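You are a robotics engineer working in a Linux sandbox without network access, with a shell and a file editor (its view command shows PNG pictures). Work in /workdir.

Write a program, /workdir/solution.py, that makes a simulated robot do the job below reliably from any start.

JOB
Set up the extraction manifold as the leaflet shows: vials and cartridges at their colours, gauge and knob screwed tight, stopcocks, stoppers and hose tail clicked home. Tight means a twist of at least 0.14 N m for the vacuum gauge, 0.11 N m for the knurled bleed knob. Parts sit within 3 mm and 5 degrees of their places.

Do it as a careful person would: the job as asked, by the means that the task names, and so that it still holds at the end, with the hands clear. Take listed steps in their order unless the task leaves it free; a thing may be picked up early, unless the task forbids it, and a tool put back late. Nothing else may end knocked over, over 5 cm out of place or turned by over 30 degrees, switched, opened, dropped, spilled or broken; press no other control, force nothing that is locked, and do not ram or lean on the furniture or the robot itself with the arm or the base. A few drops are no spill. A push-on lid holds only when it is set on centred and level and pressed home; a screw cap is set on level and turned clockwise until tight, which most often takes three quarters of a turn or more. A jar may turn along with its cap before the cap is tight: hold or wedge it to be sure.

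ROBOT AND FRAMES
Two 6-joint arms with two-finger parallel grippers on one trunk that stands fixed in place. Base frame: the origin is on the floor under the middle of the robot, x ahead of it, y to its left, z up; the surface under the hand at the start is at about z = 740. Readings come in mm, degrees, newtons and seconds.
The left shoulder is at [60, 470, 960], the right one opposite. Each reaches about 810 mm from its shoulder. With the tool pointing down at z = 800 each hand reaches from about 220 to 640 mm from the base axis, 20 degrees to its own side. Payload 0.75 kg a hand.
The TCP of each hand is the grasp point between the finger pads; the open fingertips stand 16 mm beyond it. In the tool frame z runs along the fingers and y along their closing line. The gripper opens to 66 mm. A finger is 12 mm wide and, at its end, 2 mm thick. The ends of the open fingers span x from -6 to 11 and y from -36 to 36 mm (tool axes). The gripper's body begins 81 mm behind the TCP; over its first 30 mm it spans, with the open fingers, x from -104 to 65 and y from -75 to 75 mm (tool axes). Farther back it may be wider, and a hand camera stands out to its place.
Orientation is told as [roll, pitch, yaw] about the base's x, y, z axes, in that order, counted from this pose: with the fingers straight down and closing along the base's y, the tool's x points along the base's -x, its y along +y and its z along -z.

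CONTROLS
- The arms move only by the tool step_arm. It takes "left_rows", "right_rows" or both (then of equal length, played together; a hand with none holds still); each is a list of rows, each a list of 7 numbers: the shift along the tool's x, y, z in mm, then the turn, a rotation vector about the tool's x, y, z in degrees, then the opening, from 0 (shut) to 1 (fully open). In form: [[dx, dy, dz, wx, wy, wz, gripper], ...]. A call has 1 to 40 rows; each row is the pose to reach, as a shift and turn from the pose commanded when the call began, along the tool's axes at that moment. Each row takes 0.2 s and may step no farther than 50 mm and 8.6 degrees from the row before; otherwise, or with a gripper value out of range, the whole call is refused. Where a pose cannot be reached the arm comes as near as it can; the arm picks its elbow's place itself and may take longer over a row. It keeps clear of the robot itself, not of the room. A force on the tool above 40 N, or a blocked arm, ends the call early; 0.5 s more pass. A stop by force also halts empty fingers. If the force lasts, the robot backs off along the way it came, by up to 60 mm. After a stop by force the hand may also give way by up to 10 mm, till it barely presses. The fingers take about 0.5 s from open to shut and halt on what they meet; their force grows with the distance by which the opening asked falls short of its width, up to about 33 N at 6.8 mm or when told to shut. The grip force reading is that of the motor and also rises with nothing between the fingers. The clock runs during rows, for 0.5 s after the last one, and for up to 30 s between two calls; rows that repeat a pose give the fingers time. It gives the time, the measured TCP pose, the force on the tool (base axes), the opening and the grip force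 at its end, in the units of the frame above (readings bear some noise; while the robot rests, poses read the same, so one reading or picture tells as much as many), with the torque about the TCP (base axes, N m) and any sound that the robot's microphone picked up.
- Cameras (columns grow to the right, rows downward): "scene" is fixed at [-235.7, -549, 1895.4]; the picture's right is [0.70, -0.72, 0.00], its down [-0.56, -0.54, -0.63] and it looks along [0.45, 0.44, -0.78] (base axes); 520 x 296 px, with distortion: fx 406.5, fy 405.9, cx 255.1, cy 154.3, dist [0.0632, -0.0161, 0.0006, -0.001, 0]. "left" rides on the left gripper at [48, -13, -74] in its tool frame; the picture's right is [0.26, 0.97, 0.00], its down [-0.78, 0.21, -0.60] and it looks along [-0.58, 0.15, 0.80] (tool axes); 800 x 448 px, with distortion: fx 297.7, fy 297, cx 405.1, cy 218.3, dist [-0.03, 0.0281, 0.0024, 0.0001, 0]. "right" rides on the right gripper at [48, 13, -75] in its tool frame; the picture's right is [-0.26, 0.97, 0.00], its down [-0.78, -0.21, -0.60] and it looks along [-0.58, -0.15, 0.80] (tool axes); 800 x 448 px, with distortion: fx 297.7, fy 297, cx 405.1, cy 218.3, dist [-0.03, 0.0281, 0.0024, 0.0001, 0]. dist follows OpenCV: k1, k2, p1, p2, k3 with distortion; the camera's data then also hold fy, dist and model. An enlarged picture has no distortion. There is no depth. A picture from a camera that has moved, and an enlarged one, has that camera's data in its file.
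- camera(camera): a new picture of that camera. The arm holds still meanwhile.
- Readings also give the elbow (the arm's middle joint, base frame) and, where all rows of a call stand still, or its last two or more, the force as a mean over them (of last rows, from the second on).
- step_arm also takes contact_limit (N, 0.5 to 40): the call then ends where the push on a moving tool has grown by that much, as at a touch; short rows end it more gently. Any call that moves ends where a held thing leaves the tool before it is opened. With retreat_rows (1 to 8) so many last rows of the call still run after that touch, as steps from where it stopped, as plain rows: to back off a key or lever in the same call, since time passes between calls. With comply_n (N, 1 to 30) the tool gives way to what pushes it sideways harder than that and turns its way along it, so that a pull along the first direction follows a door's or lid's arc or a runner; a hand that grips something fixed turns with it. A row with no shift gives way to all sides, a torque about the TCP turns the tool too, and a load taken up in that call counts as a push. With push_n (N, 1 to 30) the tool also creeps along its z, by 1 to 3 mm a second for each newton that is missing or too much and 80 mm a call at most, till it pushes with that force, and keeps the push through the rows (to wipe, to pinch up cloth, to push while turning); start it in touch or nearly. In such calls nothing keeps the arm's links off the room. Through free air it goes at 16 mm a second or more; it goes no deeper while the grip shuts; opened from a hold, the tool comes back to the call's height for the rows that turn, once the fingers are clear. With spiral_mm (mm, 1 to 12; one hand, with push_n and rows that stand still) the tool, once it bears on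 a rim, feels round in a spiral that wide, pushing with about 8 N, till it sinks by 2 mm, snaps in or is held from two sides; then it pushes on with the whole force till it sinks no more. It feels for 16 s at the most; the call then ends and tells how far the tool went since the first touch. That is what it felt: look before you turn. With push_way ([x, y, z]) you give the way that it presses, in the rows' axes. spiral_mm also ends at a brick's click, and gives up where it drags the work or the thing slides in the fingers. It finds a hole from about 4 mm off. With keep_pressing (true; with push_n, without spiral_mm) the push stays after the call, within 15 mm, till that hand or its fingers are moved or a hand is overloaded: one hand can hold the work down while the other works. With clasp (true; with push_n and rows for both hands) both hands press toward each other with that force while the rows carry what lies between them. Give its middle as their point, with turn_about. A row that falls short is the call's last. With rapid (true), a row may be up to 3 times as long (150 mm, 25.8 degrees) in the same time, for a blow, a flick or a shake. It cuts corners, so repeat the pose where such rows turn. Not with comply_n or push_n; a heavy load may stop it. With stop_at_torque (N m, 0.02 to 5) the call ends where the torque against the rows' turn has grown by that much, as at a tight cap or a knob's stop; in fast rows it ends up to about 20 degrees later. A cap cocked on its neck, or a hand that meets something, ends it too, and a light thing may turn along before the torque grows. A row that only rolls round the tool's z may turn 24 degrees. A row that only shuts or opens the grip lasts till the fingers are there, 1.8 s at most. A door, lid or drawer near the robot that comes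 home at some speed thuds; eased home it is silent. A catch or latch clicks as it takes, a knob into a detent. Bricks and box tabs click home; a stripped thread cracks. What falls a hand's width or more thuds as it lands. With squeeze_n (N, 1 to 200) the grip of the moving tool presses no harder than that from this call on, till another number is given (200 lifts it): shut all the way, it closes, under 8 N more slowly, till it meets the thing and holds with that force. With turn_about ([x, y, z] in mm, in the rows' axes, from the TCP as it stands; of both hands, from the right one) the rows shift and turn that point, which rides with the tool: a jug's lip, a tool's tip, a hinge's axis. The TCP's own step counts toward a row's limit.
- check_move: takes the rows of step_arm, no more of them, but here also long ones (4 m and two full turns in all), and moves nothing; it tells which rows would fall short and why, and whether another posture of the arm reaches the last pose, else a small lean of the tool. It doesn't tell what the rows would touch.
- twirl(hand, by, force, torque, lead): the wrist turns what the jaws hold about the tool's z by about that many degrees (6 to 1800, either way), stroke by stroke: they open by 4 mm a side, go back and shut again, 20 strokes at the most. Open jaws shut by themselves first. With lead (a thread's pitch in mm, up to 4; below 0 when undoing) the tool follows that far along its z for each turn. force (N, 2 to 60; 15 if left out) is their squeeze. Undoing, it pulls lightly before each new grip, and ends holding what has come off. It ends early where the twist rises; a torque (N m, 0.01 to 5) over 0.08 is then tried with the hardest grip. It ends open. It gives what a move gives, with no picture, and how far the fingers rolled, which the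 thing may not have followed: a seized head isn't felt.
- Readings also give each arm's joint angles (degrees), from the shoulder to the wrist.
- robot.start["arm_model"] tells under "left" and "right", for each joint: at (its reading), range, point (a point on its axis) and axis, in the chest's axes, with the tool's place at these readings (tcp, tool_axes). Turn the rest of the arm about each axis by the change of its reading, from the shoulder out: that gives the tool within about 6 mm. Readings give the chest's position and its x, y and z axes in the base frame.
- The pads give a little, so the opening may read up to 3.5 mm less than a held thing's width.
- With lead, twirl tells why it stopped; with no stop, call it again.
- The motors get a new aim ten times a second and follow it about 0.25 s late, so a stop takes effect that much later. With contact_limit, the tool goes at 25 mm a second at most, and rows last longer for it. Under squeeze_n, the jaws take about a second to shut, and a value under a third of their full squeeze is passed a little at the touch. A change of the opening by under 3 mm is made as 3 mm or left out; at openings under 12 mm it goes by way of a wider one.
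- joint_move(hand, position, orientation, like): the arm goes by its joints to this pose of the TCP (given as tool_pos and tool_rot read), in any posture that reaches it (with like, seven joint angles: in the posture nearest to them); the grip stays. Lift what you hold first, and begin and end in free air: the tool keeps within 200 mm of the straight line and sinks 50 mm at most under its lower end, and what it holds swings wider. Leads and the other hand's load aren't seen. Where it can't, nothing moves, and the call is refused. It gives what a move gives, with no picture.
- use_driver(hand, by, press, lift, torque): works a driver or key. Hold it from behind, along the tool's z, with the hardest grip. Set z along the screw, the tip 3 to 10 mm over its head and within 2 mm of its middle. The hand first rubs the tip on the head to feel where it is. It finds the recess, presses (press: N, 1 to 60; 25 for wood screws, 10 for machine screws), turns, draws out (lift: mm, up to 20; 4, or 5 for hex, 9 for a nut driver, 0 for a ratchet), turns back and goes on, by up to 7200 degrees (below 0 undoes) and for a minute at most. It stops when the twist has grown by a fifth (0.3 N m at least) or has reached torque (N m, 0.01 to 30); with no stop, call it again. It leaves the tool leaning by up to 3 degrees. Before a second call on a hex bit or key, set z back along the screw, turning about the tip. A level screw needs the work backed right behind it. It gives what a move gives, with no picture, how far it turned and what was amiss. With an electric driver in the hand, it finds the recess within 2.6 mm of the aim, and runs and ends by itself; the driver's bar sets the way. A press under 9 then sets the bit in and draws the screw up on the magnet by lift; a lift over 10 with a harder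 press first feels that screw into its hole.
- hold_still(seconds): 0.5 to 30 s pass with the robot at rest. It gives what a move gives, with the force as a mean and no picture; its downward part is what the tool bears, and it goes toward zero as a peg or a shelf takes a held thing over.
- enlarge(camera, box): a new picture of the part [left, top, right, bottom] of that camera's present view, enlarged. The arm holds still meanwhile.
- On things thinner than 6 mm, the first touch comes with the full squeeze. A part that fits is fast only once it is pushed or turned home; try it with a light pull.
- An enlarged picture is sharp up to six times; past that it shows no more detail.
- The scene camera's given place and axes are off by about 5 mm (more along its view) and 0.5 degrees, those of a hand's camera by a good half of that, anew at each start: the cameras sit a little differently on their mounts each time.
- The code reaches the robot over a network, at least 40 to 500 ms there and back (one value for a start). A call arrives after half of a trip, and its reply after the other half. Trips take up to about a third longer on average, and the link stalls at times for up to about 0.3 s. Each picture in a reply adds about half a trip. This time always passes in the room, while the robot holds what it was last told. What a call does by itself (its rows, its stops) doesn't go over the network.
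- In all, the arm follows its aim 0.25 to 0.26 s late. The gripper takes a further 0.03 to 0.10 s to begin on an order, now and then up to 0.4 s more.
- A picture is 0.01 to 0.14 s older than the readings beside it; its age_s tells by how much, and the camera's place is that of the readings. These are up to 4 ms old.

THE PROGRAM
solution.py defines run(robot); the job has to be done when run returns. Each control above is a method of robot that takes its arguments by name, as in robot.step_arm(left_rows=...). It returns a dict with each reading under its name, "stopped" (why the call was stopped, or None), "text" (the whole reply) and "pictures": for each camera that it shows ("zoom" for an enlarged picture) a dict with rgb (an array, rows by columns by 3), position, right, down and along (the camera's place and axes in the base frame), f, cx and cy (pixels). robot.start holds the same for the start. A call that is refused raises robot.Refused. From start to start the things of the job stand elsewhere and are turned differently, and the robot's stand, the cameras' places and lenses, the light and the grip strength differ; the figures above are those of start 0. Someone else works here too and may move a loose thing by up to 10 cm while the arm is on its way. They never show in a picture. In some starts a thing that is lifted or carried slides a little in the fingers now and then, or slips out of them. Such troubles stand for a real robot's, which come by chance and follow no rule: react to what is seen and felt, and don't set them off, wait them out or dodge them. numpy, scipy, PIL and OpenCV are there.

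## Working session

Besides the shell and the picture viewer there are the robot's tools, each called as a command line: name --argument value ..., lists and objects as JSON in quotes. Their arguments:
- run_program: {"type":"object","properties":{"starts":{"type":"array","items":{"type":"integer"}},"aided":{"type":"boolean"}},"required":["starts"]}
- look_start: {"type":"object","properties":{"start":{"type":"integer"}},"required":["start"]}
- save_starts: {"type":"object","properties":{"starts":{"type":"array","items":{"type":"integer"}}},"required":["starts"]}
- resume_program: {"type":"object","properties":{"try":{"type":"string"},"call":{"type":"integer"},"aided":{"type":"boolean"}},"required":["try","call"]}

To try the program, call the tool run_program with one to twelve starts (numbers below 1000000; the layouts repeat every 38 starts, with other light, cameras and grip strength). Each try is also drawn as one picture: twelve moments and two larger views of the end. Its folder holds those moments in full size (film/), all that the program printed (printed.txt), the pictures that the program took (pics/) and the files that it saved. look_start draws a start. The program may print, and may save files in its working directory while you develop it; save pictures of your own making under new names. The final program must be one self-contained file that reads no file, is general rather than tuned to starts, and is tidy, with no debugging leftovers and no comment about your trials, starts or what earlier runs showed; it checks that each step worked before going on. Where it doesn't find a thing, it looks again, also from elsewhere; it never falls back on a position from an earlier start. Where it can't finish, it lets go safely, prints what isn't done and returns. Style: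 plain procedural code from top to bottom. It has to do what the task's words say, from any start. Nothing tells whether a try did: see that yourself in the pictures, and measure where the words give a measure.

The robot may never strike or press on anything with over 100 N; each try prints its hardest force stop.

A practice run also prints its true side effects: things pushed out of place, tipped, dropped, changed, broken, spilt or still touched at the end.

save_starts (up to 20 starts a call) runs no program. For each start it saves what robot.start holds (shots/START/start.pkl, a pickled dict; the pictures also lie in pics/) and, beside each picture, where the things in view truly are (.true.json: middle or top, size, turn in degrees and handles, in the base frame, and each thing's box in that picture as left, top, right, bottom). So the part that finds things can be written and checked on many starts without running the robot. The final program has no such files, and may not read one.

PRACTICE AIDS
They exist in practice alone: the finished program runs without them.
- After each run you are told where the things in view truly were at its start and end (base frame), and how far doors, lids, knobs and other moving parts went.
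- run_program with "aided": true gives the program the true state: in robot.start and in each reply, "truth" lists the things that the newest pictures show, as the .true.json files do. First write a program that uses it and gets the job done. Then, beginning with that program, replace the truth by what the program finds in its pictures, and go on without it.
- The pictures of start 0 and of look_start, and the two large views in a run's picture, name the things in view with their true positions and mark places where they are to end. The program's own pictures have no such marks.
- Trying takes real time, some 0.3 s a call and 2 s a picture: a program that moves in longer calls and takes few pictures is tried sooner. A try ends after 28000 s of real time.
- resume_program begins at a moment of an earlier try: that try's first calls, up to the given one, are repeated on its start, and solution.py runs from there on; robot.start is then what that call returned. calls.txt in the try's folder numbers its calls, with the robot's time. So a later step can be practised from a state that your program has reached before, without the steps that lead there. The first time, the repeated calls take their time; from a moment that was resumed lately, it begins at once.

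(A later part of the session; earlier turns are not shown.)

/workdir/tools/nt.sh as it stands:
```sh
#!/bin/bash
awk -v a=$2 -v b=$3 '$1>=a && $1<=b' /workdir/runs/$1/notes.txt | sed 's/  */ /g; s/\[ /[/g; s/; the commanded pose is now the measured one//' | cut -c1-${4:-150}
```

run_program --starts '[21,20,15]'

```text
start 21: the program ran to its end; ended at 1100 s after 536 calls; force stops 2, the hardest at 40 N; side effects: none; picture: runs/026_start21/film.png
truly, at the start (base frame, mm): glass manifold chamber middle [552.0, 135.0, 797.0], turned -80.0 degrees; vial carrier middle [340.0, 420.0, 788.0], turned -94.0 degrees; manifold cover middle [736.0, 495.0, 772.0], turned 141.0 degrees; red collection vial middle [565.0, 407.0, 786.0], turned -102.0 degrees; red extraction cartridge middle [578.0, -81.0, 782.0], turned -41.0 degrees; yellow collection vial middle [556.0, 533.0, 786.0], turned -119.0 degrees; yellow extraction cartridge middle [630.0, -149.0, 782.0], turned -79.0 degrees; green collection vial middle [433.0, 303.0, 786.0], turned 59.0 degrees; green extraction cartridge middle [519.0, -78.0, 782.0], turned 95.0 degrees; blue collection vial middle [480.0, 462.0, 786.0], turned -147.0 degrees; blue extraction cartridge middle [555.0, -227.0, 790.0], turned -90.0 degrees; stopcock middle [491.0, -139.0, 769.0], turned -90.0 degrees; stopcock middle [491.0, -183.0, 769.0], turned -90.0 degrees; stopcock middle [491.0, -227.0, 769.0], turned -90.0 degrees; stopcock middle [469.0, -337.0, 745.0], turned 100.0 degrees; port stopper middle [425.0, -33.0, 746.0], turned 94.0 degrees
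truly, at the end (base frame, mm): glass manifold chamber middle [512.0, 158.0, 797.0], turned -98.0 degrees; vial carrier middle [340.0, 420.0, 788.0], turned -94.0 degrees; manifold cover middle [736.0, 495.0, 772.0], turned 141.0 degrees; red collection vial middle [565.0, 407.0, 786.0], turned -102.0 degrees; yellow collection vial middle [556.0, 533.0, 786.0], turned -119.0 degrees; green collection vial middle [433.0, 303.0, 786.0], turned 59.0 degrees; green extraction cartridge middle [519.0, -78.0, 782.0], turned 95.0 degrees; blue collection vial middle [480.0, 462.0, 786.0], turned -147.0 degrees; blue extraction cartridge middle [555.0, -227.0, 790.0], turned -90.0 degrees; stopcock middle [491.0, -139.0, 769.0], turned -90.0 degrees; stopcock middle [491.0, -183.0, 769.0], turned -90.0 degrees; stopcock middle [491.0, -227.0, 769.0], turned -90.0 degrees; stopcock middle [469.0, -337.0, 745.0], turned 100.0 degrees; port stopper middle [425.0, -33.0, 746.0], turned 94.0 degrees; port stopper middle [435.0, -183.0, 763.0], turned -90.0 degrees; vacuum gauge middle [521.0, 29.0, 799.0], turned 44.0 degrees
RuntimeError: dev time limit

cpu 33 calls 536 MB 223

start 20: the program ran to its end; ended at 645 s after 318 calls; force stops 1, the hardest at 40 N; side effects: spe bleed is still touched; picture: runs/026_start20/film.png
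truly, at the start (base frame, mm): glass manifold chamber middle [470.0, 70.0, 797.0], turned -1.0 degrees; vial carrier middle [273.0, 442.0, 788.0], turned -88.0 degrees; manifold cover middle [642.0, 458.0, 772.0], turned 104.0 degrees; red collection vial middle [302.0, 274.0, 786.0], turned -84.0 degrees; red extraction cartridge middle [621.0, -194.0, 782.0], turned 18.0 degrees; yellow collection vial middle [363.0, 494.0, 786.0], turned -129.0 degrees; yellow extraction cartridge middle [636.0, -271.0, 782.0], turned 145.0 degrees; green collection vial middle [469.0, 276.0, 786.0], turned -95.0 degrees; green extraction cartridge middle [469.0, -174.0, 790.0], turned -102.0 degrees; blue collection vial middle [489.0, 462.0, 786.0], turned -128.0 degrees; blue extraction cartridge middle [683.0, -182.0, 782.0], turned 60.0 degrees; stopcock middle [406.0, -160.0, 769.0], turned -102.0 degrees; stopcock middle [397.0, -203.0, 769.0], turned -102.0 degrees; stopcock middle [388.0, -246.0, 769.0], turned -102.0 degrees; stopcock middle [580.0, -270.0, 745.0], turned 30.0 degrees; port stopper middle [351.0, -149.0, 763.0], turned -102.0 degrees
truly, at the end (base frame, mm): glass manifold chamber middle [384.0, 158.0, 797.0], turned 26.0 degrees; vial carrier middle [273.0, 442.0, 788.0], turned -88.0 degrees; manifold cover middle [642.0, 458.0, 772.0], turned 104.0 degrees; red collection vial middle [302.0, 274.0, 786.0], turned -84.0 degrees; red extraction cartridge middle [621.0, -194.0, 782.0], turned 18.0 degrees; yellow collection vial middle [363.0, 494.0, 786.0], turned -129.0 degrees; yellow extraction cartridge middle [636.0, -271.0, 782.0], turned 145.0 degrees; green collection vial middle [465.0, 285.0, 786.0], turned -92.0 degrees; green extraction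 cartridge middle [469.0, -174.0, 790.0], turned -102.0 degrees; blue collection vial middle [489.0, 462.0, 786.0], turned -128.0 degrees; blue extraction cartridge middle [683.0, -182.0, 782.0], turned 60.0 degrees; stopcock middle [406.0, -160.0, 769.0], turned -102.0 degrees; stopcock middle [397.0, -203.0, 769.0], turned -102.0 degrees; stopcock middle [388.0, -246.0, 769.0], turned -102.0 degrees; stopcock middle [580.0, -270.0, 745.0], turned 30.0 degrees; vacuum gauge middle [234.0, -305.0, 759.0], turned 167.0 degrees
lib.Trouble: the chamber is not where it was

cpu 39 calls 318 MB 437

start 15: the program ran to its end; ended at 798 s after 399 calls; force stops 0; side effects: none; picture: runs/026_start15/film.png
truly, at the start (base frame, mm): glass manifold chamber middle [417.0, 129.0, 797.0], turned 6.0 degrees; vial carrier middle [242.0, 349.0, 788.0], turned -87.0 degrees; manifold cover middle [531.0, 487.0, 772.0], turned -100.0 degrees; red collection vial middle [412.0, 451.0, 786.0], turned -77.0 degrees; red extraction cartridge middle [455.0, -183.0, 790.0], turned -90.0 degrees; yellow collection vial middle [363.0, 611.0, 786.0], turned -72.0 degrees; yellow extraction cartridge middle [532.0, -226.0, 782.0], turned -159.0 degrees; green collection vial middle [349.0, 266.0, 786.0], turned -60.0 degrees; green extraction cartridge middle [552.0, -107.0, 782.0], turned -70.0 degrees; blue collection vial middle [418.0, 364.0, 786.0], turned -113.0 degrees; blue extraction cartridge middle [455.0, -227.0, 790.0], turned -90.0 degrees; stopcock middle [446.0, -79.0, 745.0], turned -105.0 degrees; stopcock middle [391.0, -183.0, 769.0], turned -90.0 degrees; stopcock middle [391.0, -227.0, 769.0], turned -90.0 degrees; stopcock middle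 [493.0, -357.0, 745.0], turned -152.0 degrees; port stopper middle [278.0, 11.0, 746.0], turned -5.0 degrees
truly, at the end (base frame, mm): glass manifold chamber middle [393.0, 168.0, 797.0], turned 18.0 degrees; vial carrier middle [242.0, 349.0, 788.0], turned -87.0 degrees; manifold cover middle [531.0, 487.0, 772.0], turned -100.0 degrees; red collection vial middle [412.0, 451.0, 786.0], turned -77.0 degrees; red extraction cartridge middle [455.0, -183.0, 790.0], turned -90.0 degrees; yellow collection vial middle [363.0, 611.0, 786.0], turned -72.0 degrees; yellow extraction cartridge middle [532.0, -226.0, 782.0], turned -159.0 degrees; green collection vial middle [349.0, 266.0, 786.0], turned -60.0 degrees; green extraction cartridge middle [552.0, -107.0, 782.0], turned -70.0 degrees; blue collection vial middle [418.0, 364.0, 786.0], turned -113.0 degrees; blue extraction cartridge middle [455.0, -227.0, 790.0], turned -90.0 degrees; stopcock middle [446.0, -79.0, 745.0], turned -105.0 degrees; stopcock middle [391.0, -183.0, 769.0], turned -90.0 degrees; stopcock middle [391.0, -227.0, 769.0], turned -90.0 degrees; stopcock middle [493.0, -357.0, 745.0], turned -152.0 degrees; port stopper middle [278.0, 11.0, 746.0], turned -5.0 degrees
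cpu 28 calls 399 MB 317
```

```bash
cd /workdir; cat > tools/ev.sh <<'EOF'
#!/bin/bash
# ev.sh RUN_startN pattern [count]
grep "$2" /workdir/runs/$1/notes.txt | sed 's/array//g; s/np.float64//g; s/\(\.[0-9][0-9]\)[0-9]*/\1/g; s/  */ /g; s/[][()]//g; s/the force on the tool passed its limit//; s/the readings are from.*//' | cut -c1-150 | head -${3:-40}
EOF
chmod +x tools/ev.sh; for n in 21 20 15; do echo == $n; tools/ev.sh 026_start$n 'slid\|!!\|wall\|no grip\|stopped in\|DONE\|stroke [kg]\|missed' 34; done
```

```text
== 21
9 slide 33.91 0.00 1500 'left',  89., -51., 114., -80.77, -59.86, -39.98, 18.16, 2.23, 3.53
28 wall 7.80
42 slid  1.83 -10.28 0.23 -0.06 -0.07 8.73
42 slide 1.04 2.05 0 None
108 !! the hose tail does not sit in its place
182 missed 6.66 -0.54 1.19 -2.6 
197 missed 8.67  0.55 -1.06 -1.03
216 missed 9.51 -0.17 0.55 -0.11
234 missed 9.58 -0.5 -0.58 -0.12
253 missed 10.08  2.56 -0.11 0.31
268 missed 10.48  1.8 -1.4 0.79
282 missed 10.31  1.86 -0.81 0.61
300 missed 10.80 1.01 0.33 1.1 
314 missed 10.73 -1.02 -0.76 1.04
338 >> 197 step_arm stopped in row 4 left hand:  at 40 N 
370 DONE hose tail
416 stroke gauge left 4.77 285.00 0 False
573 !! the fingers missed the gauge
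589 stroke gauge left 3.97 270.00 0 False
644 DONE gauge
689 missed 2.50 -3.95 3.65 0.38
711 stroke knob left 8.64 90.00 -20 False
1069 DONE knob
1069 slide 131.93 2.05 1410 'left',  88., -51., 114., 21.12, 72.2 , 16.97, 0.68, 1.28, 1.64
1088 wall 7.80
1092 >> 531 step_arm stopped in row 15 left hand:  at 40 N 
 slide_chamberlistPORTS.values, EASY_REACH"port", True
 File "/workdir/src/85_slide.py", line 76, in slide_chamber
== 20
10 slide 35.45 0.00 1500 'left',  47., 51., 114., -89.42, 65.44, 22.79, 6.28, 1.53, 4.75
27 wall 7.80
41 slid  3.45 -1.41 0.99 -0.03 -0.22 -2.08
41 slide 2.83 2.13 0 None
134 DONE hose tail
161 >> 70 step_arm stopped in row 9 right hand: the held thing left the tool; the commanded pose is now the measured one
161 !! the right arm was stopped on its way: stopped in row 9 right hand: the held thing left the tool; the commanded pose is now the measured one
191 !! the knob is not where it was
340 !! the knob is not where it was
471 missed 0.75  0.21 0.92 -0.85
484 missed 4.02  0.33 -1.7 2.63
498 missed 1.19  0.18 0.79 -0.09
514 missed 1.50 0.06 0.58 0.11
534 missed 1.31  0.09 1.28 -0.19
546 missed 4.47 -0.87 -1.42 2.96
566 missed 1.25  0.04 1.18 -0.26
579 missed 1.19  0.32 0.68 -0.22
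587 >> 287 step_arm stopped in row 4 left hand:  at 40 N 
587 !! the left hand was stopped: stopped in row 4 left hand:  at 40 N 
594 >> 291 step_arm stopped in row 6 left hand: the arm was blocked; the commanded pose is now the measured one
594 !! the left arm was stopped on its way: stopped in row 6 left hand: the arm was blocked; the commanded pose is now the measured one
599 >> 294 step_arm stopped in row 4 left hand: the held thing left the tool; the commanded pose is now the measured one
599 !! the left arm was stopped on its way: stopped in row 4 left hand: the held thing left the tool; the commanded pose is now the measured one
644 !! the chamber is not where it was
== 15
8 slide 5.85 0.00 797 'left', 116., 26., 114., -15.43, 28.14, 10.12, 0.14, 1.28, 2.45
23 wall 7.80
33 slid  3.25 0.63 -1.84 -0.24 0.04 -1.32
33 slide 1.97 0.61 0 None
148 DONE hose tail
182 missed 3.42  4.44 -3.46 0.08
202 stroke knob left 9.51 60.00 0 False
560 DONE knob
664 stroke gauge left 4.55 285.00 0 False
789 DONE gauge
789 slide 0.00 0.61 0 None
```

```bash
cd /workdir; tools/nt.sh 026_start21 42 235 125 | grep -v arrive | cut -c1-118; python tools/show.py c4 o 026_start21 t75-215
```

```text
42 plate chamber 0.20 145 [-0.04 0.24 0.32 -0.19 0.14 0.97] sd [4.41 1.93 27.33 0.69]
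42 plate chamber 0.84 145 [1.83 -10.28 0.23 -0.06 -0.07 8.73] sd [0.45 0.26 1.52 0.13]
42 slid [1.83 -10.28 0.23 -0.06 -0.07 8.73]
42 slide 1.04 2.05 0 None
62 inspect hose tail [405. -147. 765.] [('leaning', 0.83), ('leaning', 0.77), ('lying', 0.71)]
62 seen hose tail leaning 0.83 [405. -148. 766.] 98
62 off hose tail [212.47 83.56 -12.27 -125.14 20.17 108.23]
62 plan hose tail right tilt 70 height 7.25 grip 2.25 take 5.29 total 11.00 direct 11.00 False
69 refit hose tail 0.90 0.90 163 [0.24 1.28 -0.74] [0.01 -0.89 -0.15] [-0.99 -0.01 -0.13 768.11]
79 closed 14.90 of 16 6.90
80 closed 13.90 of 16 27.80
83 grip hose tail 0 0.83 130 [0.05 0.52 2.14] [-0.52 -1.17 1.34]
83 turn 2.88
90 grip hose tail 0 0.87 131 [0.09 0.07 -0.06] [-0.71 0.41 -0.29]
90 plate chamber 0.76 198 [0.66 0.92 -0.21 0.04 0.04 -0.01] sd [0.43 0.25 0.22 0.07]
96 sink 0 [-0.3 -1.02 8.17] [-6.3, -8.2, 6.1] 13.90
98 sink 0 [-0.44 -0.83 3.69] [-5.0, -7.1, 6.9] 13.90
100 sink 0 [-0.5 -0.73 1.6 ] [-6.1, -8.0, 6.3] 13.90
102 press 14 [0.68 1.34 -2.36] [-5.3, -9.1, 21.1] 13.90
103 press 19 [0.38 0.85 -3.91] [-6.4, -7.7, 24.2] 13.90
108 refit hose tail 0.86 0.86 171 [-0.89 -4.85 -0.03] [0.08 1.68 2.61] [-0.03 0. 1. 779.87]
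108 off hose tail [4.83 0.99 -0.04 2.19 0.47 -146.68]
108 plate chamber 0.72 165 [-1.4 0.33 -0.15 -0.25 -0.17 -0.1 ] sd [0.46 0.57 0.43 0.16]
108 off hose tail [6.41 0.87 -0.68 2.06 0.86 -146.59]
108 !! the hose tail does not sit in its place
124 plate chamber 0.77 170 [0.72 -0.93 0.97 0.24 0.03 0.3 ] sd [0.23 0.61 0.53 0.13]
131 inspect hose tail [394. 60. 800.] [(None, 0.54), ('upright', 0.43), ('leaning', 0.28)]
131 seen hose tail None 0.54 [394. 62. 799.] 8
131 off hose tail [6.63 -0.22 -1.01 10.04 -3.13 -144.83]
131 plan hose tail left tilt 10 height 27.00 grip 1.91 take 2.58 total 3.25 direct 3.25 False
137 refit hose tail 0.56 0.56 109 [1.11 2.4 0.07] [-1.59 -0.06 1.71] [-0.12 0.05 0.99 780.35]
145 closed 7.80 of 10 20.60
146 closed 7.80 of 10 20.30
150 grip hose tail 0 0.73 53 [-10.31 0.83 -1.48] [-1.49 -17. -0.94]
150 turn 0.66
158 grip hose tail 0 0.83 62 [0.05 0.08 -0.24] [-0.12 -0.25 -0.06]
158 plate chamber 0.87 183 [0.31 -0.17 0.04 -0.1 0.33 -0.11] sd [0.24 0.26 0.5 0.06]
167 sink 0 [0.39 0.17 10.77] [-2.0, 2.8, 6.3] 7.80
169 sink 0 [0.65 0.2 10.76] [2.5, -3.4, 12.0] 7.80
170 sink 5 [0.65 0.19 10.86] [-8.2, 9.5, 10.6] 7.80
172 sink 10 [-0.44 1.46 7.12] [-5.6, 8.2, 13.4] 7.80
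173 sink 0 [-0.54 1.19 7. ] [-6.9, 9.3, 6.4] 7.80
175 sink 5 [0.26 0.52 6.84] [3.5, -3.1, 14.2] 7.80
176 sink 10 [0.48 0.57 6.84] [4.8, -5.6, 21.6] 7.80
178 sink 0 [0.94 -0.11 6.65] [-0.6, 0.6, 11.7] 7.80
179 sink 5 [1.04 -0.24 6.66] [-1.3, 2.5, 11.3] 7.80
181 sink 10 [1.17 -0.15 6.66] [-5.9, 8.6, 16.2] 7.80
182 missed 6.66 [-0.54 1.19 -2.6 ]
187 grip hose tail 0 0.83 60 [-0.22 0.5 -1.78] [-0.37 -2.27 0.57]
187 plate chamber 0.87 172 [0.16 0.4 -0.06 0.04 -0.01 -0.02] sd [0.25 0.27 0.5 0.06]
193 sink 0 [0.14 -0.09 8.96] [4.0, -3.5, 4.4] 7.80
194 sink 0 [0.55 -0.56 8.57] [5.4, -7.8, 11.8] 7.80
196 sink 5 [0.69 -0.68 8.57] [0.5, -0.8, 11.2] 7.80
197 sink 10 [0.79 -0.68 8.67] [-1.1, 1.4, 17.7] 7.80
197 missed 8.67 [0.55 -1.06 -1.03]
202 grip hose tail 0 0.84 60 [0.32 0.22 -0.76] [-0.32 -0.34 -0.34]
202 plate chamber 0.83 177 [0.76 -0.52 -0.1 -0.03 -0. 0.1 ] sd [0.25 0.29 0.51 0.07]
212 sink 0 [-0.29 0.57 9.49] [-8.1, 10.6, 5.8] 7.80
214 sink 0 [-0.17 0.55 9.49] [0.3, -1.1, 12.6] 7.80
215 sink 5 [0.05 0.43 9.5 ] [2.4, -5.0, 14.5] 7.80
216 sink 10 [0.15 0.42 9.51] [-5.9, 8.1, 17.3] 7.80
216 missed 9.51 [-0.17 0.55 -0.11]
221 grip hose tail 0 0.86 60 [0.09 0.12 -0.11] [-0.33 0.11 0.1 ]
221 plate chamber 0.86 173 [-0.69 0.19 0.4 0.01 0.1 -0.05] sd [0.26 0.29 0.51 0.07]
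229 sink 0 [-0.24 0.04 9.88] [-0.5, -0.7, 4.3] 7.80
231 sink 0 [-0. -0.08 9.48] [2.1, -2.3, 10.6] 7.80
232 sink 5 [0.04 -0.14 9.49] [1.2, -2.5, 9.8] 7.80
234 sink 10 [0.2 0.02 9.58] [-7.8, 10.4, 14.7] 7.80
234 missed 9.58 [-0.5 -0.58 -0.12]
```

View /workdir/v/m.png

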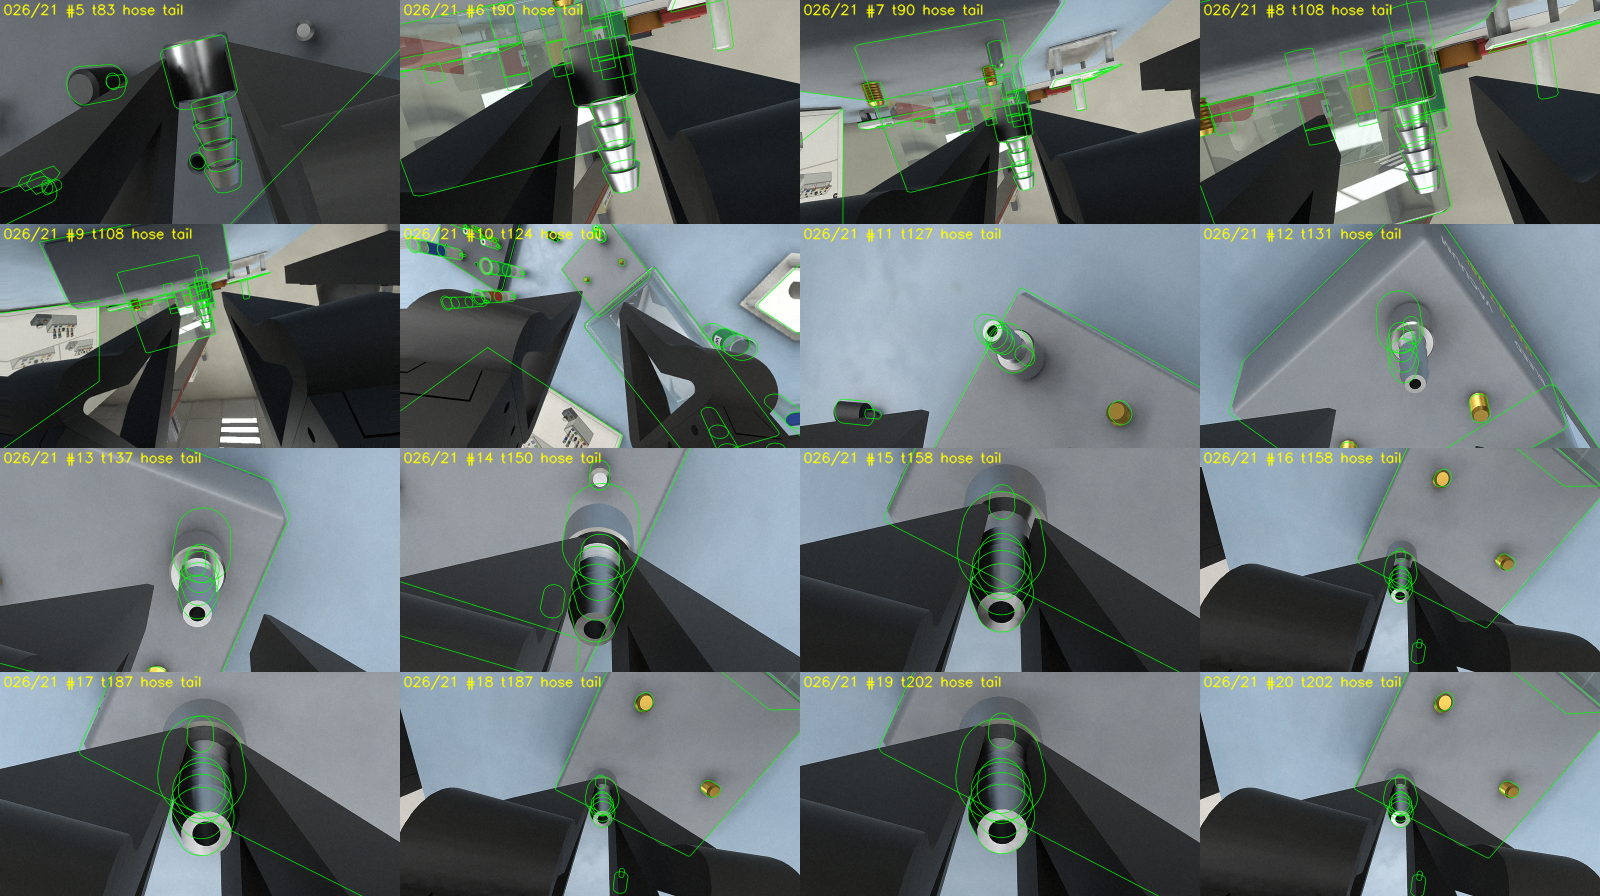

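```bash
cd /workdir; sed -n '1,82p;100,185p' src/30_views.py
```

```text
# ------------------------------------------------------------------ pictures

TABLE_TINT = np.array([140., 165., 190.])
# For each material, as seen where the table has the tint above: the ranges of
# log brightness, log (red / green) and log (blue / green), and how fast the likeness falls outside them.
MATERIALS = {
    "table": [((4.75, 5.45, .15), (-.21, -.135, .025), (.11, .17, .025))],
    "tray": [((4.45, 4.8, .1), (-.1, -.04, .025), (.06, .12, .025)), ((3.7, 4.45, .12), (-.125, -.06, .02), (.02, .13, .02))],
    "block": [((4.8, 5.25, .12), (-.09, -.02, .025), (.03, .09, .025)), ((4.05, 4.8, .1), (-.13, -.07, .02), (.05, .13, .02))],
    "white": [((5.15, 6., .2), (-.05, .07, .025), (-.05, .05, .025))],
    "pale": [((4.6, 6., .2), (-.05, .07, .025), (-.06, .04, .025))],
    "milky": [((3.8, 6., .2), (-.05, .07, .025), (-.06, .04, .025))],
    "clear": [((2., 6., .3), (-.05, .2, .025), (-.2, .04, .025))],
    "ground": [((4.5, 5.45, .12), (-.21, -.135, .025), (.11, .17, .025)), ((4.42, 4.8, .1), (-.1, -.055, .02), (.07, .12, .02))],
    "black": [((2., 4.1, .12), (-.12, .08, .05), (-.05, .16, .05)), ((4.1, 4.45, .08), (-.05, .02, .015), (0, .06, .015))],
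    "hole": [((2., 5., .2), (-.1, .1, .06), (-.1, .15, .06))],
    "glass": [((4.5, 5.4, .2), (-.16, -.05, .025), (.02, .1, .025))],
    "red": [((4., 5.4, .2), (.55, 1.6, .15), (-.15, .25, .07))],
    "orange": [((4., 5.4, .2), (.35, .9, .1), (-.8, -.22, .07))],
    "yellow": [((4.3, 5.5, .2), (.05, .3, .07), (-1.8, -.6, .18))],
    "brass": [((2.9, 5.6, .2), (.05, .35, .07), (-1.3, -.35, .12))],
    "green": [((3.8, 5.2, .2), (-1.4, -.45, .12), (-.7, -.2, .1))],
    "blue": [((3.8, 5.2, .2), (-.8, -.2, .1), (.45, 1.2, .1))],
}
STUFF = {name: k for k, name in enumerate(MATERIALS)}
AROUND = np.array([STUFF["table" if name in ("tray", "block") else "ground"] for name in STUFF])
FAINT = np.array([{"clear": 1, "black": .55, "milky": .55}.get(name, 0) for name in STUFF])  # may be told by contrast alone


def learn_colours(hand, gain):
    """Tabulates, for a camera with this cast, how much each colour looks like each material."""
    rgb = np.indices((64, 64, 64), np.float32).reshape(3, -1) * 4 + 1.5
    r, g, b = rgb * np.float32(gain)[:, None] + 12
    tinted = np.maximum(np.clip((250 - rgb.max(0)) / 10, 0, 1), rgb.min(0) < 205)
    tones = np.log((r + g + b) / 3), tinted * np.log(r / g), tinted * np.log(b / g)
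    table = []
    for looks in MATERIALS.values():
        beyond = np.min([sum(((t - t.clip(low, high)) / fall) ** 2 for t, (low, high, fall) in zip(tones, ranges))
                         for ranges in looks], 0)
        table.append((255 / (1 + .25 * beyond) ** 2).astype(np.uint8))
    S.gain[hand] = gain
    S.likeness[hand] = np.array(table)


def colour_codes(rgb):
    levels = rgb.astype(np.int32) >> 2
    return levels[..., 0] << 12 | levels[..., 1] << 6 | levels[..., 2]


def suits(hand, codes, inner, outer):
    """From -1 to 1: how much more colours look like the inner material than like the outer one."""
    return (S.likeness[hand][inner, codes] - S.likeness[hand][outer, codes].astype(np.float32)) / 255


def make_view(hand, picture, q, width):
    """A picture without distortion, with the arm's state and a mask of the fingers."""
    rgb, f = np.ascontiguousarray(picture["rgb"]), float(picture["f"])
    centre = np.array([picture["cx"], picture["cy"]], float)
    blank = np.zeros(rgb.shape[:2], np.uint8)
    if np.any(picture.get("dist", 0)):
        lens, plain = (np.array([[f, 0, centre[0]], [0, fy, centre[1]], [0, 0, 1]]) for fy in (picture.get("fy", f), f))
        maps = cv2.initUndistortRectifyMap(lens, np.array(picture["dist"], float), None, plain, blank.shape[::-1], cv2.CV_32F)
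        rgb = cv2.remap(rgb, *maps, cv2.INTER_CUBIC, borderMode=cv2.BORDER_REPLICATE)
        blank = cv2.remap(blank, *maps, cv2.INTER_NEAREST, borderValue=1)
    view = Record(hand=hand, rgb=rgb, blank=blank, f=f, centre=centre, q=np.array(q), width=width, maps={})
    view.hidden = finger_mask(view, (-1, 1), 3)
    return view


def pixels(view, X):
    """Where points, given in the camera's frame, lie in the picture."""
    return X[..., :2] / np.maximum(X[..., 2:], 1.) * view.f + view.centre


def sample(image, uv):
    uv = np.asarray(uv, np.float32)
    flat = uv.reshape(-1, uv.shape[-2], 2)
    values = cv2.remap(image, flat[..., 0], flat[..., 1], cv2.INTER_LINEAR, borderMode=cv2.BORDER_REPLICATE)
    return values.reshape(uv.shape[:-1] + image.shape[2:])



def paint(view, T, shape):
    """Draws a shape whose pose in the camera's frame is T: which piece each pixel shows, and their outlines."""
    order = back_to_front([p for p in shape if p.stuff], inv(T)[:3, 3])
    labels, outlines = np.zeros(view.rgb.shape[:2], np.uint8), []
    for p in order:
        X = apply(T, p.points)
        ahead = X[:, 2] > 4
        if ahead.sum() < 3:
            continue
        uv = pixels(view, X[ahead])
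        hull = cv2.convexHull(uv.astype(np.float32), returnPoints=False)[:, 0]
        outlines.append((p.stuff, p.points[ahead][hull], uv[hull]))
        cv2.fillConvexPoly(labels, np.rint(uv[hull].clip(-2e4, 2e4) * 16).astype(np.int32), len(outlines), shift=4)
    return labels, outlines


def finger_mask(view, sides, margin):
    shape = [p for side in sides for p in finger(side, view.width)]
    mask = (paint(view, inv(mount(view.hand)), shape)[0] > 0).astype(np.uint8)
    return cv2.dilate(mask, np.ones((2 * margin + 1,) * 2, np.uint8)) | view.blank


def outline_marks(view, T, shape, spacing):
    """Points along the edges that the shape should show, with their outward normals and both sides' materials."""
    labels, outlines = paint(view, T, shape)
    found = []
    for k, (_, X, uv) in enumerate(outlines):
        X, uv = np.vstack([X, X[:1]]), np.vstack([uv, uv[:1]])
        steps = np.diff(uv, axis=0)
        way = np.r_[0, np.cumsum(norm(steps))]
        count = int(np.clip(way[-1] / spacing, 10, 600))
        at = (np.arange(count) + .5) * way[-1] / count
        side = np.minimum(np.searchsorted(way, at) - 1, len(steps) - 1)
        share = ((at - way[side]) / (norm(steps)[side] + 1e-9))[:, None]
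        found.append(np.c_[X[side] * (1 - share) + X[side + 1] * share, unit(steps[side] @ [[0, -1], [1, 0]]),
                           np.full(count, k + 1)])
    found = np.vstack(found) if found else np.zeros((0, 6))
    X, normal, label = found[:, :3], found[:, 3:5], found[:, 5].astype(int)
    uv = pixels(view, apply(T, X))
    inner, outer = look_up(labels, uv - 1.5 * normal, 255), look_up(labels, uv + 1.5 * normal, 255)
    stuffs = np.full(256, -1)
    stuffs[1:len(outlines) + 1] = [STUFF[o[0]] for o in outlines]
    keep = (inner == label) & (outer < label) & (stuffs[inner] != stuffs[outer]) & (look_up(view.hidden, uv, 1) == 0)
    inner, outer = stuffs[inner[keep]], stuffs[outer[keep]]
    return X[keep], uv[keep], normal[keep], inner, np.where(outer < 0, AROUND[inner], outer)


def find_edges(view, T, shape, reach):
    """Seeks each expected edge within reach (pixels) along its normal."""
    X, uv, normal, inner, outer = outline_marks(view, T, shape, max(5., min(reach, 10)))
    edges = Record(X=X, normal=normal, target=uv, weight=np.zeros(len(X)), offset=np.zeros(len(X)))
    if len(X) == 0:
        return edges
    step = max(.5, reach / 12)
    pad, half = max(2, int(round(2.5 / step)) + 1), max(1, int(round(1 / step)))
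    s = np.arange(-int(reach / step) - pad, int(reach / step) + pad + 1) * step
    track = uv[:, None] + normal[:, None] * s[:, None]
    along = (normal @ [[0, 1], [-1, 0]])[:, None] * 1.2
    rgb = sum(sample(view.rgb, track + k * along).astype(np.float32) for k in (-1, 0, 1)) / 3
    fit = suits(view.hand, colour_codes(rgb), inner[:, None], outer[:, None])
    shut = look_up(view.hidden, track, 1) > 0
    rgb *= S.gain[view.hand].astype(np.float32)
    slope, light_slope = (norm((v[:, 2 * half:] - v[:, :-2 * half])[:, pad - half:half - pad]) for v in (rgb, rgb ** 1.5))
    change = np.clip(fit[:, :-2 * pad] - fit[:, 2 * pad:], 0, 1.2) * (fit[:, :-2 * pad] > -.3)
    farther = np.maximum.accumulate(np.pad(slope, ((0, 0), (0, pad + half)))[:, ::-1], 1)[:, ::-1][:, pad + half:]
    outermost = (outer == STUFF["ground"]) * FAINT[inner]
    change = np.maximum(change, outermost[:, None] / (1 + (farther / 12) ** 2))
    change = change * ~(shut[:, :-2 * pad] | shut[:, 2 * pad:])
    s = s[pad:-pad]
    best = (change * slope / (slope + 30) / (1 + .5 * (s / reach) ** 2)).argmax(1)
    near = abs(s - s[best][:, None]) <= max(1.6, step)
    mass = (np.maximum(light_slope - .6 * (light_slope * near).max(1)[:, None], 0) + 1e-9) * near
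    edges.offset = (mass * s).sum(1) / mass.sum(1)
    edges.target = uv + normal * edges.offset[:, None]
    edges.weight = np.clip(change[np.arange(len(X)), best] * 2 - .2, 0, 1) * np.clip((slope * near).max(1) / 10 - .5, 0, 1)
    return edges


def edge_equations(view, T, edges):
    """How far the edges lie off, and how that changes with a small shift and turn of the thing in its own axes."""
    X = apply(T, edges.X)
    miss = dot(edges.target - pixels(view, X), edges.normal)
    pull = np.c_[edges.normal, -dot(edges.normal, X[:, :2]) / X[:, 2]] * (view.f / X[:, 2:]) @ T[:3, :3]
    return miss, np.c_[pull, np.cross(edges.X, pull)]
```

```bash
cd /workdir; tools/nt.sh 026_start21 326 372 125 | grep -v arrive | cut -c1-118; echo; tools/nt.sh 026_start21 500 645 125 | grep -v arrive | cut -c1-118; echo; tools/nt.sh 026_start21 1069 1100 200 | head -20
```

```text
326 sink 0 [1.39 -1.35 9.09] [-1.5, -0.1, 6.3] 7.80
328 sink 5 [1.05 -1.79 4.11] [5.4, -7.1, 4.8] 7.80
329 sink 0 [0.76 -1.71 3.59] [-1.0, 1.5, 3.7] 7.80
331 sink 5 [1.13 -1.66 2.08] [6.4, -7.1, 9.0] 7.80
333 press 14 [0.24 0.09 -0.7 ] [-8.4, 11.0, 20.7] 7.80
335 press 19 [0.34 0.09 -0.8 ] [2.2, -4.7, 30.1] 7.80
336 press 23 [0.44 0.18 -0.8 ] [-2.0, 2.8, 31.8] 7.80
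338 >> 197 step_arm stopped in row 4 (left hand): the force on the tool passed its limit at 40 N (the readings are fro
338 press 27 [0.03 -0.43 -0.29] [-0.8, 1.5, 3.7] 7.80
343 refit hose tail 0.86 0.86 70 [0.15 -1.4 -0.02] [-0.64 -1.83 -1.53] [0.03 -0.01 1. 779.24]
343 off hose tail [1.25 0.66 -0.01 0.1 -1.97 43.03]
343 tamp left 0 0.38
351 refit hose tail 0.71 0.71 78 [-0.05 1.3 0.03] [-0.21 0.01 4.42] [0.03 -0.01 1. 779.26]
362 press 6 [1.17 0.18 -0.39] [-6.0, 8.3, 11.2] 0.00
363 press 15 [2.65 0.53 -0.77] [3.1, -2.5, 23.6] 0.00
365 >> 213 step_arm heard: snap
365 press 21 [1.92 0.54 -1.57] [3.1, -2.1, 33.8] 0.00
370 DONE hose tail
370 off gauge [333.66 53.75 -23.66 -0.28 -0.15 115.83]
370 plan gauge right tilt 30 height 28.20 grip 0.99 take 1.59 total 3.44 direct 3.44 False

501 refit gauge 0.97 0.97 360 [-0.17 0.36 0.92] [0.14 -0.45 0.39] [0.01 0. 1. 782.28]
515 stroke 570.00 short 0.36 [0.08, -0.03, 0.09] [-1.5, 0.6, 0.2] [-4.47 -0.4 -2.08] 43.10 15.60
515 resistance 0.07 0
539 stroke 855.00 short 1.38 [0.19, 0.18, 0.28] [2.9, -1.8, 2.4] [8.2 0.34 1.71] 37.80 16.20
539 resistance 0.25 1
547 stroke 1140.00 short 0.74 [-0.21, -0.4, 0.1] [-10.3, 12.4, 0.2] [6.4 0.6 -1.61] 38.40 15.60
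547 resistance 0.17 0
551 refit gauge 0.30 0.32 355 [-3.34 -0.35 0.45] [0.31 -0.58 -0.98] [0.01 0.01 1. 779.69]
558 stroke 1180.00 short 0.46 [-0.04, -0.39, 0.02] [-6.8, 8.2, -7.2] [4.68 0.45 -0.82] 37.20 16.30
558 resistance 0.04 0
567 stroke 1220.00 short 0.49 [-0.21, -0.26, 0.08] [2.3, 3.0, -0.5] [10.37 0.2 -0.43] 23.20 6.40
567 resistance 0.09 0
573 !! the fingers missed the gauge
581 plate chamber 0.57 104 [0.73 -0.25 0.13 -0.55 0.03 -2.67] sd [1.4 1.6 2.97 0.38]
589 inspect gauge [452. 71. 798.] [(None, 0.89), ('upright', 0.86), ('lying', 0.05)]
589 seen gauge None 0.89 [449. 66. 799.] 1
589 off gauge [7.18 -2.17 -2.88 -0.24 -1.83 110.03]
589 stroke gauge left 3.97 270.00 0 False
603 refit gauge 0.97 0.97 354 [1.01 1.21 0.96] [0.07 -0.44 -0.32] [0.01 0. 1. 780.32]
623 stroke 1260.00 short 0.35 [0.16, 0.22, 0.06] [1.0, -1.1, 3.2] [1.77 0.29 0.24] 58.60 0.10
630 stroke 1260.00 short 1.22 [-0.27, -0.39, 0.29] [-6.2, 6.2, -0.1] [4.23 -1.54 0.04] 40.30 16.00
630 resistance 0.25 1
638 stroke 1300.00 short 1.14 [0.17, 0.25, 0.3] [3.8, -4.2, 1.0] [3.21 -1.44 -1.48] 34.10 28.00
638 resistance 0.23 2
644 plate chamber 0.28 135 [5.5 -2.27 0.85 0.19 -0. -0.36] sd [0.64 2.62 5.94 0.84]
644 plate chamber 0.69 133 [8.34 -11.16 0.9 0.14 -0.01 -1.23] sd [0.39 0.7 1.69 0.23]
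644 DONE gauge
644 off knob [283.38 121.7 -29.24 -0.71 0.23 117.8 ]
644 plan knob right tilt 30 height 20.00 grip 1.48 take 2.29 total 4.70 direct 4.70 False

1069 plate chamber 0.61 113 [0.44 -0.38 -0.57 -0.08 0.07 0.76] sd [3.8 0.56 17.15 0.22]
1069 DONE knob
1069 slide 131.93 2.05 1410 ('left', array([88., -51., 114.]), (array([21.12, 72.2 , 16.97]), np.float64(0.682737638898505), np.float64(1.286538625975963), np.float64(1.640849914869613)))
1077 plate chamber 0.78 120 [-0.5 -0.45 -0.29 -0.13 0.14 -0.6 ] sd [0.62 1.05 3.31 0.31]
1087 arrive [0.21 -1.27 0.26]
1088 wall 7.80
1092 >> 531 step_arm stopped in row 15 (left hand): the force on the tool passed its limit at 40 N (the readings are from after the stop)
1100 Traceback (most recent call last):
```

```bash
cd /workdir; cat > tools/calls.py <<'EOF'
import sys,pickle,numpy as np
sys.path.insert(0,'/workdir/tools'); from lib import *
L=pickle.load(open(f'/workdir/runs/{sys.argv[1]}/log.pkl','rb'))['log']; a,b=map(int,sys.argv[2:4])
for n in range(a,b+1):
    k,kw,r,_=L[n-1]
    if k in('camera','enlarge'): continue
    h='left' if 'left_rows' in kw or kw.get('hand')=='left' else 'right'
    print(n,round(r['time_s']),k,h[0],len(kw.get(h+'_rows',[])),np.array(r[h+'_tool_pos']).round(0),'F',np.array(r[h+'_contact_force']).round(0),'w',r[h+'_width'],'q',np.delete(np.array(r[h+'_joint angles']),2).round(0),(r['stopped'] or '')[:30])
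EOF
python tools/calls.py 026_start21 527 535; tools/nt.sh 026_start20 134 345 125 | grep -v 'arrive\|  off' | cut -c1-125 | head -50
```

```text
527 1081 step_arm l 17 [408. 174. 925.] F [ 12. -11.   0.] w 27.6 q [42. 24. 83. -3. 75. 63.] 
528 1084 step_arm l 10 [406. 198. 895.] F [-3.  2. -4.] w 27.6 q [ 39.  23.  91.  -2.  69. 102.] 
529 1087 step_arm l 11 [406. 199. 851.] F [-2.  2. -2.] w 27.6 q [ 39.  26.  94.  -2.  62. 102.] 
530 1088 step_arm l 1 [405. 199. 851.] F [-2.  2.  0.] w 7.8 q [ 39.  26.  94.  -2.  62. 102.] 
531 1092 step_arm l 19 [460. 138. 850.] F [ 20. -19.   2.] w 7.8 q [ 40.  42.  66.  -2.  75. 120.] stopped in row 15 (left hand):
532 1093 step_arm l 2 [460. 138. 850.] F [ 13. -13.  -2.] w 7.8 q [ 40.  42.  66.  -2.  75. 120.] 
533 1094 step_arm l 1 [458. 140. 849.] F [ 8. -6. -1.] w 27.9 q [ 40.  42.  67.  -2.  75. 120.] 
534 1097 step_arm l 10 [455. 142. 893.] F [-9.  8. -4.] w 27.9 q [ 40.  39.  63.  -2.  83. 119.] 
535 1098 joint_move l 0 [455. 142. 893.] F [-3.  4. -4.] w 27.9 q [ 40.  39.  63.  -2.  83. 119.] 
134 DONE hose tail
134 off knob [-323.04 -285.15 -30. 2.24 -0.96 1.08]
134 plan knob right tilt -10 height 20.00 grip 1.47 take 2.16 total 8.08 direct inf ('upright', array([269., -63., 740.]))
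144 refit knob 0.88 0.88 131 [0.61 1.02 0.1 ] [1.98 -2.02 -2.1 ] [0.05 0.07 1. 758.07]
153 closed 25.20 of 25.80 7.50
155 closed 24.70 of 25.80 30.90
157 grip knob 0 0.61 132 [1.34 -0.11 0.11] [0.04 0.72 0.47]
157 turn 0.77
161 >> 70 step_arm stopped in row 9 (right hand): the held thing left the tool
161 !! the right arm was stopped on its way: stopped in row 9 (right hand): the held thing left the tool
169 plate tray 0.92 109 [-0.12 0.09 0.45 -0.04 -0.02 -0. ] sd [0.12 0.46 0.41 0.12]
176 inspect knob [292. -166. 840.] [('upright', 0.51), ('leaning', 0.48), ('inverted', 0.39)]
176 seen knob upright 0.51 [280. -174. 771.] 2
176 off knob [-316.01 -221.94 -29.21 -1.5 0.89 -19.53]
176 plan knob left tilt 30 height 20.00 grip 1.48 take 4.29 total 6.49 direct 6.49 False
191 refit knob 0.38 0.38 142 [0.32 0.99 -0.03] [-0.76 -3.22 1.11] [0.05 -0.04 1. 758.63]
191 !! the knob is not where it was
202 plate tray 0.92 88 [0.65 -0.21 -0.55 0.2 -0.02 -0.04] sd [0.25 0.21 0.54 0.13]
212 inspect knob [280. -175. 770.] [('upright', 0.38), ('inverted', 0.36), ('lying', 0.35)]
224 seen knob lying 0.89 [282. -176. 771.] 89
232 inspect knob [282. -176. 771.] [('lying', 0.86), ('lying', 0.85), ('leaning', 0.45)]
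232 seen knob lying 0.86 [283. -176. 772.] 91
232 off knob [-308.75 -235.23 -16. -87.57 54.66 85.77]
232 plan knob right tilt 120 height 20.00 grip 1.63 take 2.68 total 39.76 direct inf ('lying', array([470., 2., 753.]))
244 refit knob 0.93 0.93 145 [-1.32 -1.35 -0.1 ] [0.5 -0.37 -0.49] [-1. -0.03 -0. 771.79]
254 closed 25.20 of 25.80 8.30
255 closed 24.50 of 25.80 30.20
258 grip knob 0 0.86 132 [-0.32 0.15 0.35] [-0.18 -0.82 0.3 ]
258 turn 1.36
263 grip knob 0 0.90 135 [0.16 0. -0.17] [-0.16 0.73 -0.14]
269 sink 0 [-0.04 -0.05 0.6 ] [-13.1, -14.2, 5.6] 24.50
274 refit knob 0.95 0.95 145 [-0.68 0.84 0.39] [-0.26 0.22 0.08] [-1. -0. -0. 753.42]
283 inspect knob [475. 13. 753.] [('lying', 0.92), ('leaning', 0.43), ('lying', 0.4)]
283 seen knob lying 0.92 [475. 13. 753.] 87
283 off knob [-79.29 -116.45 -35.68 -32.37 82.41 35.72]
283 plan knob right tilt -110 height 20.00 grip 2.25 take 4.04 total 16.76 direct inf ('lying', array([388., -108., 753.]))
292 refit knob 0.95 0.95 142 [-0.54 -0.25 0.72] [-0.32 2.82 0.1 ] [-1. 0.02 0. 752.75]
299 closed 25.20 of 25.80 8.30
300 closed 24.50 of 25.80 30.50
303 grip knob 0 0.95 152 [0.41 -0.01 -0.21] [0.93 -2.96 -0.03]
303 turn 1.32
306 grip knob 0 0.78 151 [0.44 0.04 -0.06] [-0.14 2.76 0.18]
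312 sink 0 [0.1 1.24 -0.53] [-3.4, -2.4, 5.6] 24.50
317 refit knob 0.95 0.95 141 [0.8 1.3 0.1] [0.05 0.02 0.11] [-1. -0. -0. 753.13]
327 inspect knob [389. -95. 753.] [('lying', 0.89), ('leaning', 0.46), ('upright', 0.38)]
327 seen knob lying 0.89 [390. -95. 754.] 92
327 off knob [-190.7 -193.16 -33.99 -53.13 79.06 51.01]
327 plan knob left tilt -50 height 15.50 grip 2.09 take 4.39 total 8.77 direct 8.77 False
340 refit knob 0.00 0.00 129 [0. 0. 0.] [-0. -0. 0.] [-1. -0.01 -0.03 753.83]
340 !! the knob is not where it was
```

View /workdir/runs/026_start20/film.png

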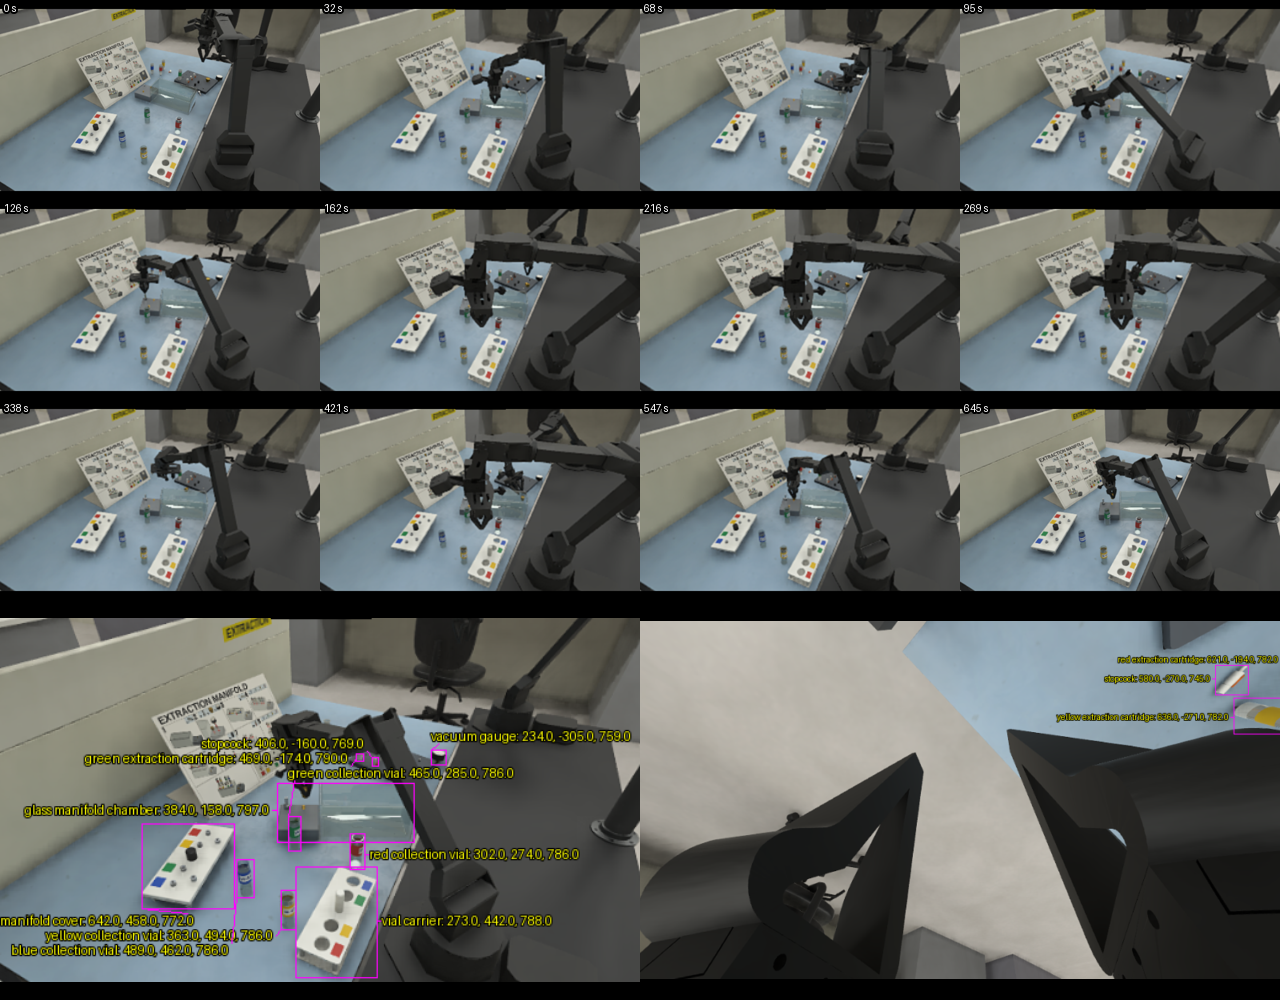

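```bash
cd /workdir; tools/nt.sh 026_start20 345 645 125 | grep -v 'arrive\|  off\|sink 5\|inspect' | cut -c1-112 | awk 'NR<30 || NR>62' | head -62; python tools/show.py c4 o 026_start20 t455-500 t573-600
```

```text
373 seen knob lying 0.88 [443. -114. 753.] 89
382 seen knob lying 0.93 [442. -115. 754.] 91
382 off knob [-131.76 -221.88 -33.6 -118.26 15.76 116.03]
382 plan knob right tilt -40 height 15.50 grip 2.07 take 5.06 total 11.13 direct inf ('upright', array([268., -4
387 refit knob 0.91 0.91 133 [-0.79 1.68 -0.66] [-0.2 -1.57 0.09] [-1. -0.02 0.01 753.61]
395 closed 25.20 of 25.80 7.80
396 closed 24.50 of 25.80 29.90
399 grip knob 0 0.67 144 [2.41 -0.25 2.36] [1.63 6.49 -1.61]
399 turn 0.84
405 grip knob 0 0.69 147 [-0.03 0.11 0.29] [0.11 0.47 -0.38]
411 sink 0 [0.14 1.22 1.54] [-8.8, -11.0, 5.9] 24.50
413 sink 0 [0.26 1.65 1.55] [-7.6, -9.8, 7.2] 24.50
416 sink 10 [2.47 1.59 0.23] [-7.0, -9.3, 16.2] 24.50
421 refit knob 0.86 0.86 130 [1.76 1.11 -0.25] [1.13 -1.44 -2.18] [0.02 0.02 1. 739.75]
421 off knob [-283.04 -95.9 -47.94 2.26 0.51 131.6 ]
421 plan knob left tilt 0 height 20.00 grip 1.47 take 3.19 total 4.10 direct 4.10 False
434 refit knob 0.86 0.86 131 [0.63 -0.24 0.13] [0. -0.24 -1.4 ] [0.03 0.02 1. 739.87]
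446 closed 25.20 of 25.80 8.20
448 closed 24.70 of 25.80 30.40
450 grip knob 0 0.87 133 [0.56 0.18 -0.14] [-0.55 1.68 -2.68]
450 turn 0.97
458 grip knob 0 0.69 132 [0.18 0.08 -0.31] [0.2 0.02 3.05]
458 plate chamber 0.86 115 [-0.45 1.14 1.52 0.24 0.23 -0.26] sd [0.24 0.32 0.56 0.14]
465 sink 0 [1.79 -2.28 3.05] [4.3, -4.3, 5.3] 24.70
468 sink 0 [1.48 -3.39 0.55] [11.4, -9.8, 8.8] 24.50
471 sink 10 [1.48 -3.27 0.75] [-9.1, 5.4, 12.1] 24.50
471 missed 0.75 [0.21 0.92 -0.85]
481 sink 0 [0.33 -1.2 4.03] [-12.2, 8.6, 3.0] 24.50
484 sink 10 [0.47 -0.97 4.02] [-14.7, 9.7, 15.4] 24.50
594 >> 291 step_arm stopped in row 6 (left hand): the arm was blocked
594 !! the left arm was stopped on its way: stopped in row 6 (left hand): the arm was blocked
596 turn 1.52
599 >> 294 step_arm stopped in row 4 (left hand): the held thing left the tool
599 !! the left arm was stopped on its way: stopped in row 4 (left hand): the held thing left the tool
608 plate chamber 0.59 162 [1.76 4.05 -0.68 -0.09 0.27 3.18] sd [0.56 1.62 3.45 0.41]
615 seen knob upright 0.60 [501. 163. 793.] 4
615 off knob [-0.56 8.08 -7.66 -3.62 1.62 -21.66]
615 plan knob left tilt 10 height 20.00 grip 1.47 take 2.45 total 3.33 direct 3.33 False
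629 refit knob 0.47 0.47 131 [-1.34 -0.04 0.6 ] [-0.18 -0.06 3.3 ] [-0.02 -0.07 1. 781.45]
636 closed 25.20 of 25.80 7.50
637 closed 24.70 of 25.80 30.50
641 grip knob 0 0.90 133 [2.74 -0.22 -7.47] [0.6 5.49 -0.25]
641 turn 1.16
644 grip knob 0 0.93 126 [1.31 0.63 0.12] [-1.88 3.72 0.59]
644 plate chamber 0.10 199 [0.91 -0.34 -0.49 0.18 0.1 1.07] sd [1.82 3.62 3.46 1.31]
644 plate chamber 0.09 157 [1.17 -1.31 -0.03 0.14 0.07 0.1 ] sd [1.95 2.49 2.25 1.2 ]
644 !! the chamber is not where it was
644 Traceback (most recent call last):
```

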